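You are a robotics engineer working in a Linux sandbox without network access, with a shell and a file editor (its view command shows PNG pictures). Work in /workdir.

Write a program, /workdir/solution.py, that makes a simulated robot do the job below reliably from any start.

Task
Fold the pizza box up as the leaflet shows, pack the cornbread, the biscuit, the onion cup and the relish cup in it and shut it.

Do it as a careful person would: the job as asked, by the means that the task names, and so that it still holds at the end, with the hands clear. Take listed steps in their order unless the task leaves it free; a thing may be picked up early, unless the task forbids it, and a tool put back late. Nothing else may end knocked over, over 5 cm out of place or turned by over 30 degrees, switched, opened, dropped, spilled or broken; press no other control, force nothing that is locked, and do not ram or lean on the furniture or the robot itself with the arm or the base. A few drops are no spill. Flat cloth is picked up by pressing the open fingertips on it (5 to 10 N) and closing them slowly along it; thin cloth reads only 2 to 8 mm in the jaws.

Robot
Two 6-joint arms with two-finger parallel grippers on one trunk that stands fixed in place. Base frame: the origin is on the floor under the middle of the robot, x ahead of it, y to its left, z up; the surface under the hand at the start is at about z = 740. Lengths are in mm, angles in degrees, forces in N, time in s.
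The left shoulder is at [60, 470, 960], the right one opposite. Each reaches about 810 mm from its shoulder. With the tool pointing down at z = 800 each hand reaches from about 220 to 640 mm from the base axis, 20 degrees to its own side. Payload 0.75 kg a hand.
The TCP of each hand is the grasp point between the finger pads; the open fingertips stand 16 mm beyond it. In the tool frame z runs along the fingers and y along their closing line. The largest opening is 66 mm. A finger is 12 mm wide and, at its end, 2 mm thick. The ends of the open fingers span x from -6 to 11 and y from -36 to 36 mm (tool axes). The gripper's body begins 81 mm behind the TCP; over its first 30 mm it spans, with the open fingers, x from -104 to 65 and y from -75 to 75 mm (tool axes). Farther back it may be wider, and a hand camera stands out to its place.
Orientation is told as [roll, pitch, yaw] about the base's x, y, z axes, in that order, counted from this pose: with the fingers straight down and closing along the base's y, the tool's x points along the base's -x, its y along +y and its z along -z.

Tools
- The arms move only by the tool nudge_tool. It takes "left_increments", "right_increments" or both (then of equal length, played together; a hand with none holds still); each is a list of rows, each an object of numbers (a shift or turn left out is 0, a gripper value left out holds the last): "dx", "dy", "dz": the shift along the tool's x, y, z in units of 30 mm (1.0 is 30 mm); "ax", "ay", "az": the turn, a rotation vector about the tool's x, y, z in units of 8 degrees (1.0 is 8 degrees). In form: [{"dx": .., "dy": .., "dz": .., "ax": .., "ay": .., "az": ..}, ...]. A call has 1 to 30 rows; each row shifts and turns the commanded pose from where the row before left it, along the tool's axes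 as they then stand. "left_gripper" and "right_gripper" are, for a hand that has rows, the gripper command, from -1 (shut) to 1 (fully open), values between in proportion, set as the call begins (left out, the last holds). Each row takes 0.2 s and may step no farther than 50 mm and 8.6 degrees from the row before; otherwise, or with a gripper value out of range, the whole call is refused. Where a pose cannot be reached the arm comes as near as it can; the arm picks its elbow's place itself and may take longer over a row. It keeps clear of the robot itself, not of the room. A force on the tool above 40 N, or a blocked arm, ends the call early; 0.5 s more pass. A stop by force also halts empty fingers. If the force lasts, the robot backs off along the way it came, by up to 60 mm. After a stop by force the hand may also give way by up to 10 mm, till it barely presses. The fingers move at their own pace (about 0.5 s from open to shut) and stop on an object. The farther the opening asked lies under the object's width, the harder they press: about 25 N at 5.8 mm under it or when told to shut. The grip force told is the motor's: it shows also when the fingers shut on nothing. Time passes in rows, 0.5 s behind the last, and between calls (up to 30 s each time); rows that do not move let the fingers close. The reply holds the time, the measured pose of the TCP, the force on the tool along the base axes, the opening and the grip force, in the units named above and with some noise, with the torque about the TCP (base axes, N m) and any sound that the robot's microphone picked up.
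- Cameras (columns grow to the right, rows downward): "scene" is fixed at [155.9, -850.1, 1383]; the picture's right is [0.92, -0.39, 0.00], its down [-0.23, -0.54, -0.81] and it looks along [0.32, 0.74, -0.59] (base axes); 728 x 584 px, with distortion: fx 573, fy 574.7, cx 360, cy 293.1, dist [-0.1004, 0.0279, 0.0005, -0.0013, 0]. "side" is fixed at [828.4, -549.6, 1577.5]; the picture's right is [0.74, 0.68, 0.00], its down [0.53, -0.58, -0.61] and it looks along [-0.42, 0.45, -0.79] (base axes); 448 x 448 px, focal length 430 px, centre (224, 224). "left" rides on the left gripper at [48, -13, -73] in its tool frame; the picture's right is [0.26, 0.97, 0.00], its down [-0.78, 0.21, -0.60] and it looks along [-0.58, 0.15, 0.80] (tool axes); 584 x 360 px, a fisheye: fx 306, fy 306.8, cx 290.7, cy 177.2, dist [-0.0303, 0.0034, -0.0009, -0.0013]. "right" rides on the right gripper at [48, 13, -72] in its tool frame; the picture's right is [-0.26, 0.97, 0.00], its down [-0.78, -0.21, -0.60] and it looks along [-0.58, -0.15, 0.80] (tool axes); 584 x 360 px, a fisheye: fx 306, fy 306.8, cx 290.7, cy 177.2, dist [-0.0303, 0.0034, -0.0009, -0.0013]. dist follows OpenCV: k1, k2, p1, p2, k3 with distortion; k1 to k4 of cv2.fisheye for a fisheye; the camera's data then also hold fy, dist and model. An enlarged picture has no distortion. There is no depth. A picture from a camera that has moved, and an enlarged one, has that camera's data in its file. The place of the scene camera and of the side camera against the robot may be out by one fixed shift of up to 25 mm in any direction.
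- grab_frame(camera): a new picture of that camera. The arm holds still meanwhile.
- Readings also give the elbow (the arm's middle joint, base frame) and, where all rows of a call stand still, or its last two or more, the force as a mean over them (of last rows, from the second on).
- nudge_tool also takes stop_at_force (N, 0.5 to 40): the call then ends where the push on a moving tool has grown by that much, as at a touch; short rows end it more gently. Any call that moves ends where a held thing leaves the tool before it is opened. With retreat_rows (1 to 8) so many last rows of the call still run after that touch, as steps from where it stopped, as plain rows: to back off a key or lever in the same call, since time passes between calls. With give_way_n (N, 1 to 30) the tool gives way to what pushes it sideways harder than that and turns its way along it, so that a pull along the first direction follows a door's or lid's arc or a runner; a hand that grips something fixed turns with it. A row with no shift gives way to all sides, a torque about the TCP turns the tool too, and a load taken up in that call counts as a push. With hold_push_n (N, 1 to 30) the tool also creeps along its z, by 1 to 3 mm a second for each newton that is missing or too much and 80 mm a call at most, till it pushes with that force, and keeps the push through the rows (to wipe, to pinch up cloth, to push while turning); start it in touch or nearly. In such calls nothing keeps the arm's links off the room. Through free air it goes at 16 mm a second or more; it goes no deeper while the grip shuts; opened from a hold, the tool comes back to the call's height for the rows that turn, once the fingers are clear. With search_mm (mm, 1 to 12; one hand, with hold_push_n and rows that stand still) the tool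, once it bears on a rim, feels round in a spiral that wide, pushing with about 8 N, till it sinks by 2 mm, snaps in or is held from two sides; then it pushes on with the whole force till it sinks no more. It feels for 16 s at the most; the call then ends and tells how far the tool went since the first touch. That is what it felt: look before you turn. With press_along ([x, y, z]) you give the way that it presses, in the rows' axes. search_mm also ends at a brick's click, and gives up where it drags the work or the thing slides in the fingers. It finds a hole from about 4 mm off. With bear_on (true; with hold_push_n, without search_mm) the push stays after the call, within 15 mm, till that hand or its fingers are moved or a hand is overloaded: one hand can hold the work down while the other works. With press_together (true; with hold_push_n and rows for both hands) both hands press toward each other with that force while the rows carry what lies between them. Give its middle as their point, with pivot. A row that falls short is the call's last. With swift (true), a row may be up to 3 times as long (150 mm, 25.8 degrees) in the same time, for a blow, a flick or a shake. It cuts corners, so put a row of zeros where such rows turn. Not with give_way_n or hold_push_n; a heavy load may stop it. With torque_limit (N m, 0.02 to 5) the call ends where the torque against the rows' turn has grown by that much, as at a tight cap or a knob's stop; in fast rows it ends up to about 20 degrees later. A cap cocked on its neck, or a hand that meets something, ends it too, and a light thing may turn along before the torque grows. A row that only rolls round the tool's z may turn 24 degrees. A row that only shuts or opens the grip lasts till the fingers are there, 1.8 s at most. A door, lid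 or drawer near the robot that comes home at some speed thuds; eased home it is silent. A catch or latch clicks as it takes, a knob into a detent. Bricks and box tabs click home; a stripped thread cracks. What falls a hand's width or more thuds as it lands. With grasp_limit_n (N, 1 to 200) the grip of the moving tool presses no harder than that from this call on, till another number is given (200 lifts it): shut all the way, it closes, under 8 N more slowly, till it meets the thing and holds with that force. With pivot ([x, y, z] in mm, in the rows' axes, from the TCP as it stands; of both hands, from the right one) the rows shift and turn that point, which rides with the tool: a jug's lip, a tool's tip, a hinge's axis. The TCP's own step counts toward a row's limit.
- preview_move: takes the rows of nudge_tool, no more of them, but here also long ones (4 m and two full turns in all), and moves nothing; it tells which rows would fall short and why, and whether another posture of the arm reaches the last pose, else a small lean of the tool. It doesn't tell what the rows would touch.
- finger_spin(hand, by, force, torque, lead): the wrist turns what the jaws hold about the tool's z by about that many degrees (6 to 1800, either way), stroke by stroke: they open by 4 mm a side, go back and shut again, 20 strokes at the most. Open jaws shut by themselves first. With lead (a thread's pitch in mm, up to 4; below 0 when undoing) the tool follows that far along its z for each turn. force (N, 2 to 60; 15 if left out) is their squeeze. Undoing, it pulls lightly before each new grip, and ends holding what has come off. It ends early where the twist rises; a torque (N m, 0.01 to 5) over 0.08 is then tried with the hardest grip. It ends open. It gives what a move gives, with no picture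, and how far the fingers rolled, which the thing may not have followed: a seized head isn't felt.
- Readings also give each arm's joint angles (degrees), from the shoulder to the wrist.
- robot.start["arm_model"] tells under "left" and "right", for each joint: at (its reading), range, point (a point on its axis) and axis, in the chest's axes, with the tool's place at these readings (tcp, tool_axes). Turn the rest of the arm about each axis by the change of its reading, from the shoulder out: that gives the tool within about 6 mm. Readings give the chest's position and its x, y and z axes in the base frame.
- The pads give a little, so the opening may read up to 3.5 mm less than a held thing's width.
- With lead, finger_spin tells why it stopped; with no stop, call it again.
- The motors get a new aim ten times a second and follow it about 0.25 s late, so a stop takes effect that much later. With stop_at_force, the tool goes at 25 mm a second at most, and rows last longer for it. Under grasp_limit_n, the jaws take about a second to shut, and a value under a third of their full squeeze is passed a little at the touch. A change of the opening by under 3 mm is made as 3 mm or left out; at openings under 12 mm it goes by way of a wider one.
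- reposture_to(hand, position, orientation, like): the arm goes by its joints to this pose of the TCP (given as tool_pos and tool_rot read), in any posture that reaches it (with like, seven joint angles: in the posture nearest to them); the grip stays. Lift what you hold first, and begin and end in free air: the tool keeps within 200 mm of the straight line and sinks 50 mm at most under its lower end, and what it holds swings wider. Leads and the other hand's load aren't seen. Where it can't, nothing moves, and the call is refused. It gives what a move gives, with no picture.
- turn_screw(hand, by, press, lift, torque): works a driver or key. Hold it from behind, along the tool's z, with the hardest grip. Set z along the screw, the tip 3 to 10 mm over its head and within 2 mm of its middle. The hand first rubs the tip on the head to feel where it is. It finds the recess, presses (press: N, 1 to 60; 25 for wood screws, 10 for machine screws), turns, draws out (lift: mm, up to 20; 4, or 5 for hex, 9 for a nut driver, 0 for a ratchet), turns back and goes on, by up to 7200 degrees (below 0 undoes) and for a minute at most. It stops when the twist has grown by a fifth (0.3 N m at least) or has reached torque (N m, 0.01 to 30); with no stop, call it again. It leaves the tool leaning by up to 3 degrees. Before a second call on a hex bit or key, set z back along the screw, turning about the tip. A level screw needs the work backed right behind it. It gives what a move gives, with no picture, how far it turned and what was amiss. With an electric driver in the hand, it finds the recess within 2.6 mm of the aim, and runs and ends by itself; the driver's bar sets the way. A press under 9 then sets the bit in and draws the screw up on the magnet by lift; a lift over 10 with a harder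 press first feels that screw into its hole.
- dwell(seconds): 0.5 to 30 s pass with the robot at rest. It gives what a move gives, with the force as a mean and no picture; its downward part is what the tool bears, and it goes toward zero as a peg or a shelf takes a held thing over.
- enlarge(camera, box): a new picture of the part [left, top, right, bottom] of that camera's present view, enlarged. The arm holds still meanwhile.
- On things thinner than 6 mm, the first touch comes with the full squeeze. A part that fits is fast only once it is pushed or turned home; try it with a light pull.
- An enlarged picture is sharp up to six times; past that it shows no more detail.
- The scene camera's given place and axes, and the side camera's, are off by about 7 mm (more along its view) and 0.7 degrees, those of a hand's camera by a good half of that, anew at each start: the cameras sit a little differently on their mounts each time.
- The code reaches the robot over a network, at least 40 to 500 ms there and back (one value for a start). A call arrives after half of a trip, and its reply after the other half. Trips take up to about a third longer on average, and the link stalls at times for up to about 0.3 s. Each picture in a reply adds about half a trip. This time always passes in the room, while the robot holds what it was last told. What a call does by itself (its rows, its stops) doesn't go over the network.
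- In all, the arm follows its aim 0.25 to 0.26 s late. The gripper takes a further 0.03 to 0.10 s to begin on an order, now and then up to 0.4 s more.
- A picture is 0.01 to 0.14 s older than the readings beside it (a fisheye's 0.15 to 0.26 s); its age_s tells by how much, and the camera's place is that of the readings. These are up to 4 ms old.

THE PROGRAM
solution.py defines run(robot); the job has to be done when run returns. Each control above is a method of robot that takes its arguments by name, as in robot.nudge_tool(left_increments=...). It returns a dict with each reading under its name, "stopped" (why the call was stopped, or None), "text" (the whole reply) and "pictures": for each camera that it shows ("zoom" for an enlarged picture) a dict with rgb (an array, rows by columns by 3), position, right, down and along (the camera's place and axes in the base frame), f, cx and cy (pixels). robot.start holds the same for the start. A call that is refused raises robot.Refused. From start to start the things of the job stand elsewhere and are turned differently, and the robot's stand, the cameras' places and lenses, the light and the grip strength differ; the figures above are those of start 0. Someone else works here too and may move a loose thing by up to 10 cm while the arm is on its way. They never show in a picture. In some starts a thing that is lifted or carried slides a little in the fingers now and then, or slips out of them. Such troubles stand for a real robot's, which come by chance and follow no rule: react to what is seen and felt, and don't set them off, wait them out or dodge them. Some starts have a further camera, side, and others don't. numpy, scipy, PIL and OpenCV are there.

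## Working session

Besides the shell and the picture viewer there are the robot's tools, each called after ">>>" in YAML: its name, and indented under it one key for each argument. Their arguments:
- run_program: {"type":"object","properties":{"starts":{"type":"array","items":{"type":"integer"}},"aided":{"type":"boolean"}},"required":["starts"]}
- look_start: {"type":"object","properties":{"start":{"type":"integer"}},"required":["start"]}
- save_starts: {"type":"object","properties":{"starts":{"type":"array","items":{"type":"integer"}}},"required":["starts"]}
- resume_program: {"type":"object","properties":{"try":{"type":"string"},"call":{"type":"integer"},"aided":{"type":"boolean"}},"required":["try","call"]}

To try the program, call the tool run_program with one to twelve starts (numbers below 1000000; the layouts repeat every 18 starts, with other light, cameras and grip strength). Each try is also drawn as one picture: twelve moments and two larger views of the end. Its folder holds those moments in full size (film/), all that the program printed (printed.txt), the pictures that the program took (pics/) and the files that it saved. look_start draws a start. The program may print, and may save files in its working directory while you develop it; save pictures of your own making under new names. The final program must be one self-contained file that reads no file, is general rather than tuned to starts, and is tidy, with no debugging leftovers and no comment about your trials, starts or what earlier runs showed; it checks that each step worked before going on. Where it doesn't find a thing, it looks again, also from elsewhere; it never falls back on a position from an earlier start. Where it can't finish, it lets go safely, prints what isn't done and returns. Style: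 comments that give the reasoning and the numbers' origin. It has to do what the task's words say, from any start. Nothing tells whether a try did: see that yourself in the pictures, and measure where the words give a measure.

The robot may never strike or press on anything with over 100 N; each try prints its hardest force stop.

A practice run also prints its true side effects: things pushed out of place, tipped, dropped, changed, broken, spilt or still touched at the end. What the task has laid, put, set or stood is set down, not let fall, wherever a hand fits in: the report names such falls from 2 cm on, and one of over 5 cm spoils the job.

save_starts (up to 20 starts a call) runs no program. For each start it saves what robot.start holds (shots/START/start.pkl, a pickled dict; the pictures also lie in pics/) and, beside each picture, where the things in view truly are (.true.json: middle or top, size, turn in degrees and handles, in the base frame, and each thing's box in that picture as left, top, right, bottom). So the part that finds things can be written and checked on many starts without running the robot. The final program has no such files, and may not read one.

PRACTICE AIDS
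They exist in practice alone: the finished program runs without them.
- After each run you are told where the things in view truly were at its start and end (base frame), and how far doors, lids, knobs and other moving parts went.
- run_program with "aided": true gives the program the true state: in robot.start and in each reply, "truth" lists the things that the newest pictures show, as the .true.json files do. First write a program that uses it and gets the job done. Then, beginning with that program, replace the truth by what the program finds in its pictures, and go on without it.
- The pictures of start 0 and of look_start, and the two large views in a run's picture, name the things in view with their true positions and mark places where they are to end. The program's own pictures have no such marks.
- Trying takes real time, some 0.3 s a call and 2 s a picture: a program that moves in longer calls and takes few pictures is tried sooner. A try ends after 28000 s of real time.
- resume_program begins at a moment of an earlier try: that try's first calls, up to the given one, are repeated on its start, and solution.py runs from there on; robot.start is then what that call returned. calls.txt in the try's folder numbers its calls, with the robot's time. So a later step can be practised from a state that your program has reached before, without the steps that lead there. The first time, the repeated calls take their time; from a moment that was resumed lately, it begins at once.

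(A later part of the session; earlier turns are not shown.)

>>> run_program:
  starts: [2,3,5,6,9,13,15,16]
  aided: true

```text
start 2: the program ran to its end; ended at 248 s after 184 calls; force stops 0; side effects: none; picture: runs/060_start2/film.png
truly, at the start (base frame, mm): pizza box middle [446.0, -103.0, 753.0], turned -179.0 degrees; cornbread middle [321.0, 208.0, 766.0], turned -86.0 degrees; pizza box inside top [446.0, -105.0, 755.0], turned -179.0 degrees; biscuit middle [401.0, 209.0, 765.0], turned 91.0 degrees; onion cup middle [480.0, 211.0, 766.0], turned 91.0 degrees; relish cup middle [561.0, 217.0, 775.0], turned 92.0 degrees; sheet pan middle [469.0, 303.0, 757.0], turned 69.0 degrees; pizza box right side middle [328.0, -106.0, 753.0], turned to -0.0 degrees (shut 90.0, open 0.0); pizza box right front ear middle [325.0, 17.0, 753.0], turned to 0.0 degrees (shut 90.0, open 0.0); pizza box front wall middle [443.0, 20.0, 753.0], turned to 0.0 degrees (shut 90.0, open 0.0); black packing board middle [446.0, -125.0, 746.0], turned -89.0 degrees; pizza box wall top middle [443.0, 50.0, 753.0], turned to 0.0 degrees (shut 90.0, open 0.0); pizza box inner wall middle [442.0, 79.0, 753.0], turned to 0.0 degrees (shut 90.0, open 0.0); pizza box right back ear middle [330.0, -228.0, 753.0], turned to 0.0 degrees (shut 90.0, open 0.0); pizza box back wall middle [448.0, -226.0, 753.0], turned to -0.0 degrees (shut 90.0, open 0.0); pizza box left side middle [564.0, -101.0, 753.0], turned to -0.0 degrees (shut 90.0, open 0.0)
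truly, at the end (base frame, mm): pizza box middle [446.0, -103.0, 753.0], turned -179.0 degrees; cornbread middle [337.0, -97.0, 769.0], turned -88.0 degrees; pizza box inside top [446.0, -105.0, 755.0], turned -179.0 degrees; biscuit middle [407.0, -96.0, 769.0], turned 91.0 degrees; onion cup middle [339.0, -27.0, 769.0], turned 91.0 degrees; relish cup middle [403.0, -30.0, 769.0], turned 91.0 degrees; sheet pan middle [469.0, 303.0, 756.0], turned 69.0 degrees; pizza box right lid wing middle [343.0, -350.0, 753.0], turned to 0.0 degrees (shut 90.0, open 0.0); pizza box right back ear middle [330.0, -228.0, 754.0], turned to 0.0 degrees (shut 90.0, open 0.0); pizza box lid middle [451.0, -344.0, 753.0], turned to -0.0 degrees (shut 90.0, open 0.0); pizza box back wall middle [448.0, -226.0, 753.0], turned to 0.0 degrees (shut 90.0, open 0.0); pizza box lid flap middle [453.0, -458.0, 753.0], turned to 0.0 degrees (shut 90.0, open 0.0); pizza box right side middle [328.0, -106.0, 753.0], turned to 0.0 degrees (shut 90.0, open 0.0); pizza box left lid wing middle [559.0, -346.0, 753.0], turned to -0.0 degrees (shut 90.0, open 0.0); black packing board middle [446.0, -125.0, 746.0], turned -89.0 degrees; pizza box left back ear middle [566.0, -223.0, 753.0], turned to 0.0 degrees (shut 90.0, open 0.0)
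truly, parts that move: pizza box right side turns from 90 (shut) to 0 (open) degrees: -0 at the start, -0 to -0 on the way, 0 at the end; pizza box right front ear turns from 90 (shut) to 0 (open) degrees: 0 at the start, 0 to 0 on the way, 0 at the end; pizza box front wall turns from 90 (shut) to 0 (open) degrees: 0 at the start, 0 to 0 on the way, 0 at the end; pizza box wall top turns from 90 (shut) to 0 (open) degrees: 0 at the start, 0 to 0 on the way, -0 at the end; pizza box inner wall turns from 90 (shut) to 0 (open) degrees: 0 at the start, 0 to 0 on the way, -0 at the end; pizza box right back ear turns from 90 (shut) to 0 (open) degrees: 0 at the start, 0 to 0 on the way, 0 at the end; pizza box back wall turns from 90 (shut) to 0 (open) degrees: -0 at the start, -0 to -0 on the way, 0 at the end; pizza box left side turns from 90 (shut) to 0 (open) degrees: -0 at the start, -0 to -0 on the way, 0 at the end

start 3: the program ran to its end; ended at 223 s after 183 calls; force stops 0; side effects: none; picture: runs/060_start3/film.png
truly, at the start (base frame, mm): pizza box middle [449.0, -138.0, 753.0], turned 180.0 degrees; cornbread middle [328.0, 174.0, 772.0], turned -86.0 degrees; pizza box inside top [449.0, -140.0, 755.0], turned 180.0 degrees; biscuit middle [409.0, 179.0, 775.0], turned 88.0 degrees; onion cup middle [491.0, 175.0, 766.0], turned 90.0 degrees; relish cup middle [570.0, 175.0, 766.0], turned 90.0 degrees; pizza box right side middle [331.0, -138.0, 753.0], turned to 0.0 degrees (shut 90.0, open 0.0); black packing board middle [449.0, -160.0, 746.0], turned -90.0 degrees; pizza box right back ear middle [331.0, -260.0, 753.0], turned to 0.0 degrees (shut 90.0, open 0.0); pizza box back wall middle [449.0, -261.0, 753.0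], turned to 0.0 degrees (shut 90.0, open 0.0); pizza box right front ear middle [332.0, -15.0, 753.0], turned to -0.0 degrees (shut 90.0, open 0.0); pizza box front wall middle [450.0, -15.0, 753.0], turned to 0.0 degrees (shut 90.0, open 0.0); pizza box wall top middle [450.0, 15.0, 754.0], turned to 0.0 degrees (shut 90.0, open 0.0); pizza box left side middle [568.0, -138.0, 753.0], turned to 0.0 degrees (shut 90.0, open 0.0); pizza box inner wall middle [450.0, 44.0, 754.0], turned to 0.0 degrees (shut 90.0, open 0.0); pizza box left back ear middle [567.0, -261.0, 753.0], turned to 0.0 degrees (shut 90.0, open 0.0)
truly, at the end (base frame, mm): pizza box middle [449.0, -138.0, 753.0], turned 180.0 degrees; cornbread middle [341.0, -96.0, 769.0], turned -90.0 degrees; pizza box inside top [449.0, -140.0, 755.0], turned 180.0 degrees; biscuit middle [411.0, -94.0, 769.0], turned 88.0 degrees; onion cup middle [341.0, -28.0, 769.0], turned 90.0 degrees; relish cup middle [405.0, -27.0, 769.0], turned 89.0 degrees; sheet pan middle [487.0, 273.0, 756.0], turned 117.0 degrees; pizza box right back ear middle [331.0, -260.0, 754.0], turned to 0.0 degrees (shut 90.0, open 0.0); pizza box back wall middle [449.0, -261.0, 753.0], turned to 0.0 degrees (shut 90.0, open 0.0); pizza box right lid wing middle [341.0, -383.0, 753.0], turned to 0.0 degrees (shut 90.0, open 0.0); pizza box lid middle [449.0, -379.0, 753.0], turned to -0.0 degrees (shut 90.0, open 0.0); pizza box right side middle [331.0, -138.0, 753.0], turned to 0.0 degrees (shut 90.0, open 0.0); black packing board middle [449.0, -160.0, 746.0], turned -90.0 degrees; pizza box left back ear middle [567.0, -261.0, 753.0], turned to -0.0 degrees (shut 90.0, open 0.0); pizza box left lid wing middle [557.0, -383.0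, 753.0], turned to -0.0 degrees (shut 90.0, open 0.0); pizza box lid flap middle [449.0, -493.0, 753.0], turned to 0.0 degrees (shut 90.0, open 0.0)
truly, parts that move: pizza box right side turns from 90 (shut) to 0 (open) degrees: 0 at the start, 0 to 0 on the way, 0 at the end; pizza box right back ear turns from 90 (shut) to 0 (open) degrees: 0 at the start, 0 to 0 on the way, 0 at the end; pizza box back wall turns from 90 (shut) to 0 (open) degrees: 0 at the start, 0 to 0 on the way, 0 at the end; pizza box right front ear turns from 90 (shut) to 0 (open) degrees: -0 at the start, -0 to -0 on the way, 0 at the end; pizza box front wall turns from 90 (shut) to 0 (open) degrees: 0 at the start, 0 to 0 on the way, 0 at the end; pizza box wall top turns from 90 (shut) to 0 (open) degrees: 0 at the start, 0 to 0 on the way, 0 at the end; pizza box left side turns from 90 (shut) to 0 (open) degrees: 0 at the start, 0 to 0 on the way, 0 at the end; pizza box inner wall turns from 90 (shut) to 0 (open) degrees: 0 at the start, 0 to 0 on the way, 0 at the end

start 5: the program ran to its end; ended at 250 s after 184 calls; force stops 0; side effects: none; picture: runs/060_start5/film.png
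truly, at the start (base frame, mm): pizza box middle [495.0, -56.0, 753.0], turned -180.0 degrees; cornbread middle [378.0, 256.0, 773.0], turned -86.0 degrees; pizza box inside top [495.0, -58.0, 755.0], turned -180.0 degrees; biscuit middle [455.0, 257.0, 769.0], turned 90.0 degrees; onion cup middle [534.0, 258.0, 770.0], turned 90.0 degrees; relish cup middle [609.0, 285.0, 770.0], turned 74.0 degrees; pizza box right side middle [377.0, -57.0, 753.0], turned to 0.0 degrees (shut 90.0, open 0.0); pizza box right back ear middle [378.0, -179.0, 753.0], turned to 0.0 degrees (shut 90.0, open 0.0); pizza box right front ear middle [376.0, 66.0, 753.0], turned to -0.0 degrees (shut 90.0, open 0.0); black packing board middle [495.0, -78.0, 746.0], turned -90.0 degrees; pizza box back wall middle [496.0, -179.0, 753.0], turned to -0.0 degrees (shut 90.0, open 0.0); pizza box front wall middle [494.0, 67.0, 753.0], turned to -0.0 degrees (shut 90.0, open 0.0); pizza box right lid wing middle [389.0, -301.0, 753.0], turned to 0.0 degrees (shut 90.0, open 0.0); pizza box wall top middle [494.0, 97.0, 753.0], turned to -0.0 degrees (shut 90.0, open 0.0); pizza box inner wall middle [494.0, 127.0, 753.0], turned to 0.0 degrees (shut 90.0, open 0.0); pizza box lid middle [497.0, -297.0, 753.0], turned to 0.0 degrees (shut 90.0, open 0.0)
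truly, at the end (base frame, mm): pizza box middle [495.0, -56.0, 753.0], turned -180.0 degrees; cornbread middle [359.0, -108.0, 769.0], turned -89.0 degrees; pizza box inside top [495.0, -58.0, 755.0], turned -180.0 degrees; biscuit middle [428.0, -109.0, 768.0], turned 93.0 degrees; onion cup middle [365.0, -34.0, 769.0], turned 94.0 degrees; relish cup middle [430.0, -33.0, 769.0], turned 76.0 degrees; sheet pan middle [514.0, 287.0, 757.0], turned 94.0 degrees; pizza box right lid wing middle [389.0, -302.0, 753.0], turned to 0.0 degrees (shut 90.0, open 0.0); pizza box right back ear middle [378.0, -179.0, 754.0], turned to 0.0 degrees (shut 90.0, open 0.0); pizza box lid middle [497.0, -297.0, 753.0], turned to -0.0 degrees (shut 90.0, open 0.0); pizza box lid flap middle [497.0, -411.0, 753.0], turned to 0.0 degrees (shut 90.0, open 0.0); pizza box back wall middle [496.0, -179.0, 753.0], turned to 0.0 degrees (shut 90.0, open 0.0); pizza box inner wall middle [494.0, 127.0, 754.0], turned to -0.0 degrees (shut 90.0, open 0.0); pizza box left lid wing middle [605.0, -300.0, 753.0], turned to -0.0 degrees (shut 90.0, open 0.0); pizza box right side middle [377.0, -57.0, 753.0], turned to 0.0 degrees (shut 90.0, open 0.0); pizza box wall top middle [494.0, 97.0, 753.0], turned to -0.0 degrees (shut 90.0, open 0.0)
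truly, parts that move: pizza box right side turns from 90 (shut) to 0 (open) degrees: 0 at the start, 0 to 0 on the way, 0 at the end; pizza box right back ear turns from 90 (shut) to 0 (open) degrees: 0 at the start, 0 to 0 on the way, 0 at the end; pizza box right front ear turns from 90 (shut) to 0 (open) degrees: -0 at the start, -0 to -0 on the way, 0 at the end; pizza box back wall turns from 90 (shut) to 0 (open) degrees: -0 at the start, -0 to -0 on the way, 0 at the end; pizza box front wall turns from 90 (shut) to 0 (open) degrees: -0 at the start, -0 to -0 on the way, 0 at the end; pizza box right lid wing turns from 90 (shut) to 0 (open) degrees: 0 at the start, 0 to 0 on the way, 0 at the end; pizza box wall top turns from 90 (shut) to 0 (open) degrees: -0 at the start, -0 to -0 on the way, -0 at the end; pizza box inner wall turns from 90 (shut) to 0 (open) degrees: 0 at the start, 0 to 0 on the way, -0 at the end

start 6: the program ran to its end; ended at 250 s after 207 calls; force stops 0; side effects: none; picture: runs/060_start6/film.png
truly, at the start (base frame, mm): pizza box middle [449.0, -159.0, 753.0], turned 179.0 degrees; cornbread middle [333.0, 150.0, 774.0], turned -89.0 degrees; pizza box inside top [449.0, -161.0, 755.0], turned 179.0 degrees; biscuit middle [415.0, 157.0, 774.0], turned 89.0 degrees; onion cup middle [497.0, 184.0, 770.0], turned 92.0 degrees; relish cup middle [572.0, 153.0, 770.0], turned 89.0 degrees; pizza box right side middle [330.0, -157.0, 753.0], turned to -0.0 degrees (shut 90.0, open 0.0); sheet pan middle [462.0, 196.0, 757.0], turned 81.0 degrees; pizza box right front ear middle [332.0, -35.0, 753.0], turned to -0.0 degrees (shut 90.0, open 0.0); pizza box inner wall middle [451.0, 24.0, 753.0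], turned to 0.0 degrees (shut 90.0, open 0.0); pizza box right back ear middle [329.0, -280.0, 753.0], turned to 0.0 degrees (shut 90.0, open 0.0); pizza box wall top middle [450.0, -6.0, 753.0], turned to 0.0 degrees (shut 90.0, open 0.0); black packing board middle [448.0, -181.0, 746.0], turned -91.0 degrees; pizza box front wall middle [450.0, -36.0, 753.0], turned to -0.0 degrees (shut 90.0, open 0.0); pizza box back wall middle [447.0, -282.0, 753.0], turned to 0.0 degrees (shut 90.0, open 0.0); pizza box left side middle [567.0, -160.0, 753.0], turned to -0.0 degrees (shut 90.0, open 0.0)
truly, at the end (base frame, mm): pizza box middle [449.0, -159.0, 753.0], turned 179.0 degrees; cornbread middle [342.0, -100.0, 769.0], turned -87.0 degrees; pizza box inside top [449.0, -161.0, 755.0], turned 179.0 degrees; biscuit middle [407.0, -97.0, 769.0], turned 88.0 degrees; onion cup middle [343.0, -29.0, 769.0], turned 92.0 degrees; relish cup middle [410.0, -29.0, 769.0], turned 90.0 degrees; pizza box right back ear middle [329.0, -280.0, 753.0], turned to 0.0 degrees (shut 90.0, open 0.0); pizza box back wall middle [447.0, -282.0, 753.0], turned to -0.0 degrees (shut 90.0, open 0.0); pizza box right lid wing middle [338.0, -402.0, 753.0], turned to 0.0 degrees (shut 90.0, open 0.0); pizza box lid middle [446.0, -400.0, 753.0], turned to 0.0 degrees (shut 90.0, open 0.0); pizza box right side middle [330.0, -157.0, 753.0], turned to 0.0 degrees (shut 90.0, open 0.0); black packing board middle [448.0, -181.0, 746.0], turned -91.0 degrees; sheet pan middle [462.0, 196.0, 757.0], turned 81.0 degrees; pizza box left back ear middle [565.0, -283.0, 753.0], turned to -0.0 degrees (shut 90.0, open 0.0); pizza box left lid wing middle [554.0, -405.0, 753.0], turned to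 -0.0 degrees (shut 90.0, open 0.0); pizza box lid flap middle [444.0, -514.0, 753.0], turned to -0.0 degrees (shut 90.0, open 0.0)
truly, parts that move: pizza box right side turns from 90 (shut) to 0 (open) degrees: -0 at the start, -0 to -0 on the way, 0 at the end; pizza box right front ear turns from 90 (shut) to 0 (open) degrees: -0 at the start, -0 to -0 on the way, -0 at the end; pizza box inner wall turns from 90 (shut) to 0 (open) degrees: 0 at the start, 0 to 0 on the way, 0 at the end; pizza box right back ear turns from 90 (shut) to 0 (open) degrees: 0 at the start, 0 to 0 on the way, 0 at the end; pizza box wall top turns from 90 (shut) to 0 (open) degrees: 0 at the start, 0 to 0 on the way, 0 at the end; pizza box front wall turns from 90 (shut) to 0 (open) degrees: -0 at the start, -0 to -0 on the way, -0 at the end; pizza box back wall turns from 90 (shut) to 0 (open) degrees: 0 at the start, 0 to 0 on the way, -0 at the end; pizza box left side turns from 90 (shut) to 0 (open) degrees: -0 at the start, -0 to -0 on the way, 0 at the end

start 9: the program ran to its end; ended at 261 s after 184 calls; force stops 0; side effects: none; picture: runs/060_start9/film.png
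truly, at the start (base frame, mm): pizza box middle [450.0, -177.0, 753.0], turned -176.0 degrees; cornbread middle [368.0, 124.0, 766.0], turned -86.0 degrees; pizza box inside top [450.0, -179.0, 755.0], turned -176.0 degrees; biscuit middle [448.0, 126.0, 765.0], turned 91.0 degrees; onion cup middle [520.0, 153.0, 773.0], turned 80.0 degrees; relish cup middle [595.0, 132.0, 770.0], turned 80.0 degrees; pizza box right side middle [332.0, -185.0, 753.0], turned to -0.0 degrees (shut 90.0, open 0.0); pizza box right front ear middle [324.0, -62.0, 753.0], turned to -0.0 degrees (shut 90.0, open 0.0); black packing board middle [495.0, -208.0, 746.0], turned -89.0 degrees; pizza box front wall middle [442.0, -54.0, 753.0], turned to -0.0 degrees (shut 90.0, open 0.0); pizza box right back ear middle [340.0, -307.0, 753.0], turned to 0.0 degrees (shut 90.0, open 0.0); pizza box back wall middle [458.0, -300.0, 753.0], turned to -0.0 degrees (shut 90.0, open 0.0); pizza box wall top middle [440.0, -24.0, 753.0], turned to -0.0 degrees (shut 90.0, open 0.0); pizza box left side middle [568.0, -169.0, 753.0], turned to 0.0 degrees (shut 90.0, open 0.0); pizza box inner wall middle [438.0, 5.0, 753.0], turned to 0.0 degrees (shut 90.0, open 0.0); pizza box left front ear middle [559.0, -47.0, 753.0], turned to -0.0 degrees (shut 90.0, open 0.0)
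truly, at the end (base frame, mm): pizza box middle [450.0, -177.0, 753.0], turned -176.0 degrees; cornbread middle [358.0, -97.0, 769.0], turned -86.0 degrees; pizza box inside top [450.0, -179.0, 755.0], turned -176.0 degrees; biscuit middle [428.0, -95.0, 769.0], turned 62.0 degrees; onion cup middle [362.0, -25.0, 769.0], turned 80.0 degrees; relish cup middle [426.0, -29.0, 769.0], turned 61.0 degrees; pizza box right back ear middle [340.0, -307.0, 753.0], turned to 0.0 degrees (shut 90.0, open 0.0); pizza box back wall middle [458.0, -300.0, 753.0], turned to 0.0 degrees (shut 90.0, open 0.0); pizza box right side middle [332.0, -185.0, 753.0], turned to 0.0 degrees (shut 90.0, open 0.0); pizza box right lid wing middle [358.0, -428.0, 753.0], turned to 0.0 degrees (shut 90.0, open 0.0); pizza box lid middle [466.0, -418.0, 753.0], turned to -0.0 degrees (shut 90.0, open 0.0); black packing board middle [495.0, -208.0, 746.0], turned -89.0 degrees; sheet pan middle [516.0, 190.0, 757.0], turned -111.0 degrees; pizza box left back ear middle [576.0, -291.0, 753.0], turned to -0.0 degrees (shut 90.0, open 0.0); pizza box left side middle [568.0, -169.0, 753.0], turned to 0.0 degrees (shut 90.0, open 0.0); pizza box left lid wing middle [573.0, -414.0, 753.0], turned to -0.0 degrees (shut 90.0, open 0.0)
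truly, parts that move: pizza box right side turns from 90 (shut) to 0 (open) degrees: -0 at the start, -0 to -0 on the way, 0 at the end; pizza box right front ear turns from 90 (shut) to 0 (open) degrees: -0 at the start, -0 to -0 on the way, -0 at the end; pizza box front wall turns from 90 (shut) to 0 (open) degrees: -0 at the start, -0 to -0 on the way, -0 at the end; pizza box right back ear turns from 90 (shut) to 0 (open) degrees: 0 at the start, 0 to 0 on the way, 0 at the end; pizza box back wall turns from 90 (shut) to 0 (open) degrees: -0 at the start, -0 to -0 on the way, 0 at the end; pizza box wall top turns from 90 (shut) to 0 (open) degrees: -0 at the start, -0 to -0 on the way, 0 at the end; pizza box left side turns from 90 (shut) to 0 (open) degrees: 0 at the start, 0 to 0 on the way, 0 at the end; pizza box inner wall turns from 90 (shut) to 0 (open) degrees: 0 at the start, 0 to 0 on the way, 0 at the end

start 13: the program ran to its end; ended at 250 s after 183 calls; force stops 0; side effects: none; picture: runs/060_start13/film.png
truly, at the start (base frame, mm): pizza box middle [444.0, -143.0, 754.0], turned -180.0 degrees; cornbread middle [326.0, 169.0, 770.0], turned -87.0 degrees; pizza box inside top [444.0, -145.0, 755.0], turned -180.0 degrees; biscuit middle [405.0, 174.0, 769.0], turned 89.0 degrees; onion cup middle [482.0, 194.0, 770.0], turned 78.0 degrees; relish cup middle [533.0, 170.0, 774.0], turned 80.0 degrees; sheet pan middle [422.0, 199.0, 757.0], turned -84.0 degrees; pizza box inner wall middle [443.0, 39.0, 753.0], turned to 0.0 degrees (shut 90.0, open 0.0); pizza box right front ear middle [326.0, -21.0, 754.0], turned to -0.0 degrees (shut 90.0, open 0.0); pizza box right side middle [326.0, -144.0, 754.0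], turned to 0.0 degrees (shut 90.0, open 0.0); pizza box wall top middle [444.0, 10.0, 754.0], turned to 0.0 degrees (shut 90.0, open 0.0); pizza box front wall middle [444.0, -20.0, 754.0], turned to -0.0 degrees (shut 90.0, open 0.0); pizza box right back ear middle [326.0, -266.0, 753.0], turned to 0.0 degrees (shut 90.0, open 0.0); black packing board middle [444.0, -165.0, 746.0], turned -90.0 degrees; pizza box back wall middle [444.0, -267.0, 753.0], turned to 0.0 degrees (shut 90.0, open 0.0); pizza box left front ear middle [562.0, -21.0, 754.0], turned to -0.0 degrees (shut 90.0, open 0.0)
truly, at the end (base frame, mm): pizza box middle [444.0, -143.0, 753.0], turned -180.0 degrees; cornbread middle [341.0, -91.0, 769.0], turned -89.0 degrees; pizza box inside top [444.0, -145.0, 755.0], turned -180.0 degrees; biscuit middle [406.0, -95.0, 769.0], turned 79.0 degrees; onion cup middle [343.0, -31.0, 769.0], turned 46.0 degrees; relish cup middle [406.0, -29.0, 769.0], turned 79.0 degrees; pizza box right back ear middle [326.0, -266.0, 753.0], turned to 0.0 degrees (shut 90.0, open 0.0); pizza box back wall middle [444.0, -267.0, 753.0], turned to 0.0 degrees (shut 90.0, open 0.0); pizza box right lid wing middle [336.0, -388.0, 753.0], turned to 0.0 degrees (shut 90.0, open 0.0); pizza box lid middle [444.0, -385.0, 753.0], turned to -0.0 degrees (shut 90.0, open 0.0); pizza box right side middle [326.0, -144.0, 753.0], turned to 0.0 degrees (shut 90.0, open 0.0); black packing board middle [444.0, -165.0, 746.0], turned -90.0 degrees; sheet pan middle [422.0, 199.0, 757.0], turned -84.0 degrees; pizza box left back ear middle [562.0, -266.0, 753.0], turned to 0.0 degrees (shut 90.0, open 0.0); pizza box left lid wing middle [552.0, -388.0, 753.0], turned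 to 0.0 degrees (shut 90.0, open 0.0); pizza box lid flap middle [444.0, -498.0, 753.0], turned to 0.0 degrees (shut 90.0, open 0.0)
truly, parts that move: pizza box inner wall turns from 90 (shut) to 0 (open) degrees: 0 at the start, 0 to 0 on the way, 0 at the end; pizza box right front ear turns from 90 (shut) to 0 (open) degrees: -0 at the start, -0 to -0 on the way, 0 at the end; pizza box right side turns from 90 (shut) to 0 (open) degrees: 0 at the start, 0 to 0 on the way, 0 at the end; pizza box wall top turns from 90 (shut) to 0 (open) degrees: 0 at the start, 0 to 0 on the way, 0 at the end; pizza box front wall turns from 90 (shut) to 0 (open) degrees: -0 at the start, -0 to -0 on the way, -0 at the end; pizza box right back ear turns from 90 (shut) to 0 (open) degrees: 0 at the start, 0 to 0 on the way, 0 at the end; pizza box back wall turns from 90 (shut) to 0 (open) degrees: 0 at the start, 0 to 0 on the way, 0 at the end; pizza box left front ear turns from 90 (shut) to 0 (open) degrees: -0 at the start, -0 to -0 on the way, 0 at the end

start 15: the program ran to its end; ended at 308 s after 184 calls; force stops 0; side effects: none; picture: runs/060_start15/film.png
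truly, at the start (base frame, mm): pizza box middle [448.0, -87.0, 753.0], turned 179.0 degrees; cornbread middle [340.0, 233.0, 774.0], turned -83.0 degrees; pizza box inside top [448.0, -89.0, 755.0], turned 179.0 degrees; biscuit middle [417.0, 227.0, 769.0], turned 89.0 degrees; onion cup middle [493.0, 226.0, 770.0], turned 92.0 degrees; relish cup middle [543.0, 232.0, 770.0], turned 69.0 degrees; sheet pan middle [435.0, 245.0, 757.0], turned 75.0 degrees; pizza box inner wall middle [452.0, 96.0, 753.0], turned to 0.0 degrees (shut 90.0, open 0.0); pizza box right side middle [329.0, -84.0, 753.0], turned to -0.0 degrees (shut 90.0, open 0.0); pizza box wall top middle [451.0, 66.0, 753.0], turned to 0.0 degrees (shut 90.0, open 0.0); pizza box right back ear middle [327.0, -207.0, 753.0], turned to 0.0 degrees (shut 90.0, open 0.0); pizza box right front ear middle [332.0, 38.0, 753.0], turned to 0.0 degrees (shut 90.0, open 0.0); pizza box front wall middle [450.0, 36.0, 753.0], turned to 0.0 degrees (shut 90.0, open 0.0); black packing board middle [447.0, -109.0, 746.0], turned -91.0 degrees; pizza box back wall middle [445.0, -210.0, 753.0], turned to -0.0 degrees (shut 90.0, open 0.0); pizza box left front ear middle [568.0, 33.0, 753.0], turned to -0.0 degrees (shut 90.0, open 0.0)
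truly, at the end (base frame, mm): pizza box middle [448.0, -87.0, 753.0], turned 179.0 degrees; cornbread middle [342.0, -93.0, 769.0], turned -86.0 degrees; pizza box inside top [448.0, -89.0, 755.0], turned 179.0 degrees; biscuit middle [411.0, -94.0, 769.0], turned 89.0 degrees; onion cup middle [343.0, -30.0, 769.0], turned 152.0 degrees; relish cup middle [409.0, -29.0, 769.0], turned 69.0 degrees; pizza box right lid wing middle [334.0, -329.0, 753.0], turned to 0.0 degrees (shut 90.0, open 0.0); pizza box lid middle [442.0, -328.0, 753.0], turned to -0.0 degrees (shut 90.0, open 0.0); sheet pan middle [435.0, 245.0, 757.0], turned 75.0 degrees; pizza box right back ear middle [327.0, -207.0, 753.0], turned to 0.0 degrees (shut 90.0, open 0.0); pizza box back wall middle [445.0, -210.0, 753.0], turned to 0.0 degrees (shut 90.0, open 0.0); pizza box lid flap middle [439.0, -442.0, 753.0], turned to 0.0 degrees (shut 90.0, open 0.0); pizza box left lid wing middle [550.0, -334.0, 753.0], turned to -0.0 degrees (shut 90.0, open 0.0); pizza box left back ear middle [563.0, -212.0, 753.0], turned to 0.0 degrees (shut 90.0, open 0.0); black packing board middle [447.0, -109.0, 746.0], turned -91.0 degrees; pizza box right side middle [329.0, -84.0, 753.0], turned to 0.0 degrees (shut 90.0, open 0.0)
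truly, parts that move: pizza box inner wall turns from 90 (shut) to 0 (open) degrees: 0 at the start, 0 to 0 on the way, -0 at the end; pizza box right side turns from 90 (shut) to 0 (open) degrees: -0 at the start, -0 to -0 on the way, 0 at the end; pizza box wall top turns from 90 (shut) to 0 (open) degrees: 0 at the start, 0 to 0 on the way, -0 at the end; pizza box right back ear turns from 90 (shut) to 0 (open) degrees: 0 at the start, 0 to 0 on the way, 0 at the end; pizza box right front ear turns from 90 (shut) to 0 (open) degrees: 0 at the start, 0 to 0 on the way, 0 at the end; pizza box front wall turns from 90 (shut) to 0 (open) degrees: 0 at the start, 0 to 0 on the way, 0 at the end; pizza box back wall turns from 90 (shut) to 0 (open) degrees: -0 at the start, -0 to -0 on the way, 0 at the end; pizza box left front ear turns from 90 (shut) to 0 (open) degrees: -0 at the start, -0 to -0 on the way, 0 at the end

start 16: the program ran to its end; ended at 260 s after 207 calls; force stops 0; side effects: none; picture: runs/060_start16/film.png
truly, at the start (base frame, mm): pizza box middle [447.0, -47.0, 753.0], turned -179.0 degrees; cornbread middle [324.0, 264.0, 766.0], turned -86.0 degrees; pizza box inside top [447.0, -49.0, 755.0], turned -179.0 degrees; biscuit middle [404.0, 266.0, 765.0], turned 91.0 degrees; onion cup middle [485.0, 271.0, 775.0], turned 92.0 degrees; relish cup middle [562.0, 268.0, 770.0], turned 91.0 degrees; pizza box right side middle [329.0, -49.0, 753.0], turned to -0.0 degrees (shut 90.0, open 0.0); sheet pan middle [483.0, 325.0, 757.0], turned -119.0 degrees; pizza box right front ear middle [327.0, 74.0, 753.0], turned to 0.0 degrees (shut 90.0, open 0.0); black packing board middle [447.0, -69.0, 746.0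], turned -89.0 degrees; pizza box front wall middle [445.0, 76.0, 753.0], turned to 0.0 degrees (shut 90.0, open 0.0); pizza box right back ear middle [330.0, -171.0, 753.0], turned to 0.0 degrees (shut 90.0, open 0.0); pizza box wall top middle [444.0, 106.0, 753.0], turned to 0.0 degrees (shut 90.0, open 0.0); pizza box back wall middle [448.0, -170.0, 753.0], turned to -0.0 degrees (shut 90.0, open 0.0); pizza box inner wall middle [444.0, 135.0, 753.0], turned to 0.0 degrees (shut 90.0, open 0.0); pizza box left side middle [565.0, -45.0, 753.0], turned to -0.0 degrees (shut 90.0, open 0.0)
truly, at the end (base frame, mm): pizza box middle [447.0, -47.0, 753.0], turned -179.0 degrees; cornbread middle [341.0, -97.0, 769.0], turned -87.0 degrees; pizza box inside top [447.0, -49.0, 755.0], turned -179.0 degrees; biscuit middle [411.0, -96.0, 768.0], turned 91.0 degrees; onion cup middle [343.0, -30.0, 769.0], turned 106.0 degrees; relish cup middle [407.0, -32.0, 769.0], turned 90.0 degrees; sheet pan middle [483.0, 325.0, 757.0], turned -119.0 degrees; pizza box right lid wing middle [342.0, -294.0, 753.0], turned to 0.0 degrees (shut 90.0, open 0.0); pizza box lid middle [450.0, -288.0, 753.0], turned to -0.0 degrees (shut 90.0, open 0.0); pizza box lid flap middle [452.0, -402.0, 753.0], turned to 0.0 degrees (shut 90.0, open 0.0); pizza box right back ear middle [330.0, -171.0, 754.0], turned to 0.0 degrees (shut 90.0, open 0.0); pizza box back wall middle [449.0, -170.0, 753.0], turned to 0.0 degrees (shut 90.0, open 0.0); pizza box left lid wing middle [558.0, -290.0, 753.0], turned to -0.0 degrees (shut 90.0, open 0.0); pizza box left back ear middle [566.0, -168.0, 753.0], turned to 0.0 degrees (shut 90.0, open 0.0); pizza box inner wall middle [444.0, 135.0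, 753.0], turned to -0.0 degrees (shut 90.0, open 0.0); black packing board middle [447.0, -69.0, 746.0], turned -89.0 degrees
truly, parts that move: pizza box right side turns from 90 (shut) to 0 (open) degrees: -0 at the start, -0 to -0 on the way, 0 at the end; pizza box right front ear turns from 90 (shut) to 0 (open) degrees: 0 at the start, 0 to 0 on the way, 0 at the end; pizza box front wall turns from 90 (shut) to 0 (open) degrees: 0 at the start, 0 to 0 on the way, 0 at the end; pizza box right back ear turns from 90 (shut) to 0 (open) degrees: 0 at the start, 0 to 0 on the way, 0 at the end; pizza box wall top turns from 90 (shut) to 0 (open) degrees: 0 at the start, 0 to 0 on the way, -0 at the end; pizza box back wall turns from 90 (shut) to 0 (open) degrees: -0 at the start, -0 to -0 on the way, 0 at the end; pizza box inner wall turns from 90 (shut) to 0 (open) degrees: 0 at the start, 0 to 0 on the way, -0 at the end; pizza box left side turns from 90 (shut) to 0 (open) degrees: -0 at the start, -0 to -0 on the way, 0 at the end
```

```bash
cd /workdir; for d in runs/060_*; do echo $d; grep -v '^$' $d/printed.txt | grep -v '^== pack' | cut -c1-130 | tr '\n' ';' | tr -s ' '; echo; done
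```

```text
runs/060_start13
== find the blank 0 t0 real0;gauge [ 1.6 -4.8 -0.6];64 m0.96 [ 445.7 -147.6 -0.6] [444.0, -143.0] 0.0 ; cornbread [0. 0. 0. 0.] tilt 0; cornbread [-1.4 2.2 0. 0. ] tilt 0; biscuit [0. 0. 0. 0.] tilt 0; biscuit [-5.4 -1.8 1. 0. ] tilt 0; onion cup [0. 0. 0. 0.] tilt 0; onion cup [-2.4 -5.8 0. 0. ] tilt 0; relish cup [0. 0. 0. 0.] tilt 12; relish cup [-5.4 -3.8 0. 0. ] tilt 0;== ALL DONE 183 real249;{'nudge_tool': 141, 'dwell': 45, 'left': 24, 'right': 11, 'scene': 12, 'side': 7} cpu 9;
runs/060_start15
== find the blank 0 t0 real0;gauge [ 0.8 -1.8 1.2];64 m0.97 [448.6 -88.7 -1.8] [448.0, -87.0] -1.0 ; cornbread [0. 0. 0. 0.] tilt 7; cornbread [0.8 3.2 0. 1. ] tilt 0; biscuit [0. 0. 0. 0.] tilt 0; biscuit [-1.2 2.2 1. 0. ] tilt 0; onion cup [0. 0. 0. 0.] tilt 0; onion cup [-3.2 -1.8 0. 0. ] tilt 0; relish cup [0. 0. 0. 0.] tilt 0; relish cup [-3.2 -0.8 0. 0. ] tilt 0;== ALL DONE 184 real290;{'nudge_tool': 161, 'dwell': 56, 'left': 30, 'right': 12, 'scene': 14, 'side': 10} cpu 9;
runs/060_start16
== find the blank 0 t0 real0;gauge [ 2.1 -2.1 0.3];64 m0.97 [449.1 -48.5 0.4] [447.0, -47.0] 1.0 ; cornbread [0. 0. 0. 0.] tilt 0; cornbread [ 3.1 -1.1 0. 0. ] tilt 0; biscuit [0. 0. 0. 0.] tilt 0; biscuit [ 0.1 -0.1 1. 0. ] tilt 0; onion cup [-43. 75. -5. 0.] tilt 0;Trouble (pack the onion cup): the onion cup is not where it was; onion cup [0. 0. 0. 0.] tilt 0; onion cup [-0.9 -2.1 0. 0. ] tilt 0; relish cup [0. 0. 0. 0.] tilt 0; relish cup [-3.9 -4.1 0. 0. ] tilt 0;== ALL DONE 207 real265;{'nudge_tool': 151, 'dwell': 44, 'left': 27, 'right': 10, 'scene': 14, 'side': 8} cpu 10;
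runs/060_start2
== find the blank 0 t0 real0;gauge [ 4.8 0.5 -0.1];64 m0.98 [ 450.8 -102.6 1.3] [446.0, -103.0] 1.0 ; cornbread [0. 0. 0. 0.] tilt 0; cornbread [-2.2 1.5 0. 0. ] tilt 0; biscuit [0. 0. 0. 0.] tilt 0; biscuit [-1.2 2.5 1. 0. ] tilt 0; onion cup [0. 0. 0. 0.] tilt 0; onion cup [-3.2 3.5 0. 0. ] tilt 0; relish cup [0. 0. 0. 0.] tilt 17; relish cup [-5.2 0.5 0. 0. ] tilt 0;== ALL DONE 184 real254;{'nudge_tool': 144, 'dwell': 44, 'left': 28, 'right': 11, 'scene': 12, 'side': 7} cpu 9;
runs/060_start3
== find the blank 0 t0 real0;gauge [ 3.4 -2.7 0.7];64 m0.96 [ 452.5 -140.7 -0.2] [449.0, -138.0] 0.0 ; cornbread [0. 0. 0. 0.] tilt 10; cornbread [-1.6 -0.7 0. 0. ] tilt 0; biscuit [-1. 8. 6. 0.] tilt 16; biscuit [1.4 1.3 1. 0. ] tilt 0; onion cup [0. 0. 0. 0.] tilt 0; onion cup [-2.6 -0.7 0. 0. ] tilt 0; relish cup [0. 0. 0. 0.] tilt 0; relish cup [-4.6 0.3 0. 0. ] tilt 0;== ALL DONE 183 real232;{'nudge_tool': 134, 'dwell': 40, 'left': 23, 'right': 10, 'scene': 10, 'side': 6} cpu 9;
runs/060_start5
== find the blank 0 t0 real0;gauge [3.6 9.8 1.9];64 m0.97 [498.6 -46.2 1.7] [495.0, -56.0] 0.0 ; cornbread [0. 0. 0. 0.] tilt 8; cornbread [-6. -0.2 0. -2. ] tilt 0; biscuit [0. 0. 0. 0.] tilt 0; biscuit [-6. -1.2 1. 0. ] tilt 0; onion cup [0. 0. 0. 0.] tilt 0; onion cup [-3. 5.8 0. 0. ] tilt 0; relish cup [ 0. -1. 0. 0.] tilt 0; relish cup [-4. 6.8 0. 0. ] tilt 0;== ALL DONE 184 real255;{'nudge_tool': 147, 'dwell': 44, 'left': 25, 'right': 10, 'scene': 12, 'side': 6} cpu 10;
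runs/060_start6
== find the blank 0 t0 real0;gauge [ 1.4 -2.3 -0.4];64 m0.97 [ 450.3 -161.5 -0.8] [449.0, -159.0] -1.0 ; cornbread [0. 0. 0. 0.] tilt 15; cornbread [-1.6 -4.3 0. 1. ] tilt 0; biscuit [0. 0. 0. 0.] tilt 13; biscuit [-4.6 -1.3 1. 0. ] tilt 0; onion cup [0. 0. 0. 0.] tilt 0; onion cup [-2.6 -1.3 0. 0. ] tilt 0; relish cup [-77. 51. 0. 0.] tilt 0;Trouble (pack the relish cup): the relish cup is not where it was; relish cup [0. 0. 0. 0.] tilt 0; relish cup [-1.6 -1.3 0. 0. ] tilt 0;== ALL DONE 207 real256;{'nudge_tool': 145, 'dwell': 43, 'left': 28, 'right': 9, 'scene': 13, 'side': 7} cpu 10;
runs/060_start9
== find the blank 0 t0 real0;gauge [-3.3 -3.1 0.8];64 m0.93 [ 446.5 -179.9 3.2] [450.0, -177.0] 4.0 ; cornbread [0. 0. 0. 0.] tilt 0; cornbread [-2. -0.1 0. 0. ] tilt 0; biscuit [0. 0. 0. 0.] tilt 0; biscuit [-3. -0.1 1. 0. ] tilt 0; onion cup [0. 0. 0. 0.] tilt 10; onion cup [-2. 1.9 0. 0. ] tilt 0; relish cup [0. 0. 0. 0.] tilt 0; relish cup [-5. -2.1 0. 0. ] tilt 0;== ALL DONE 184 real264;{'nudge_tool': 151, 'dwell': 48, 'left': 26, 'right': 10, 'scene': 12, 'side': 7} cpu 9;
```

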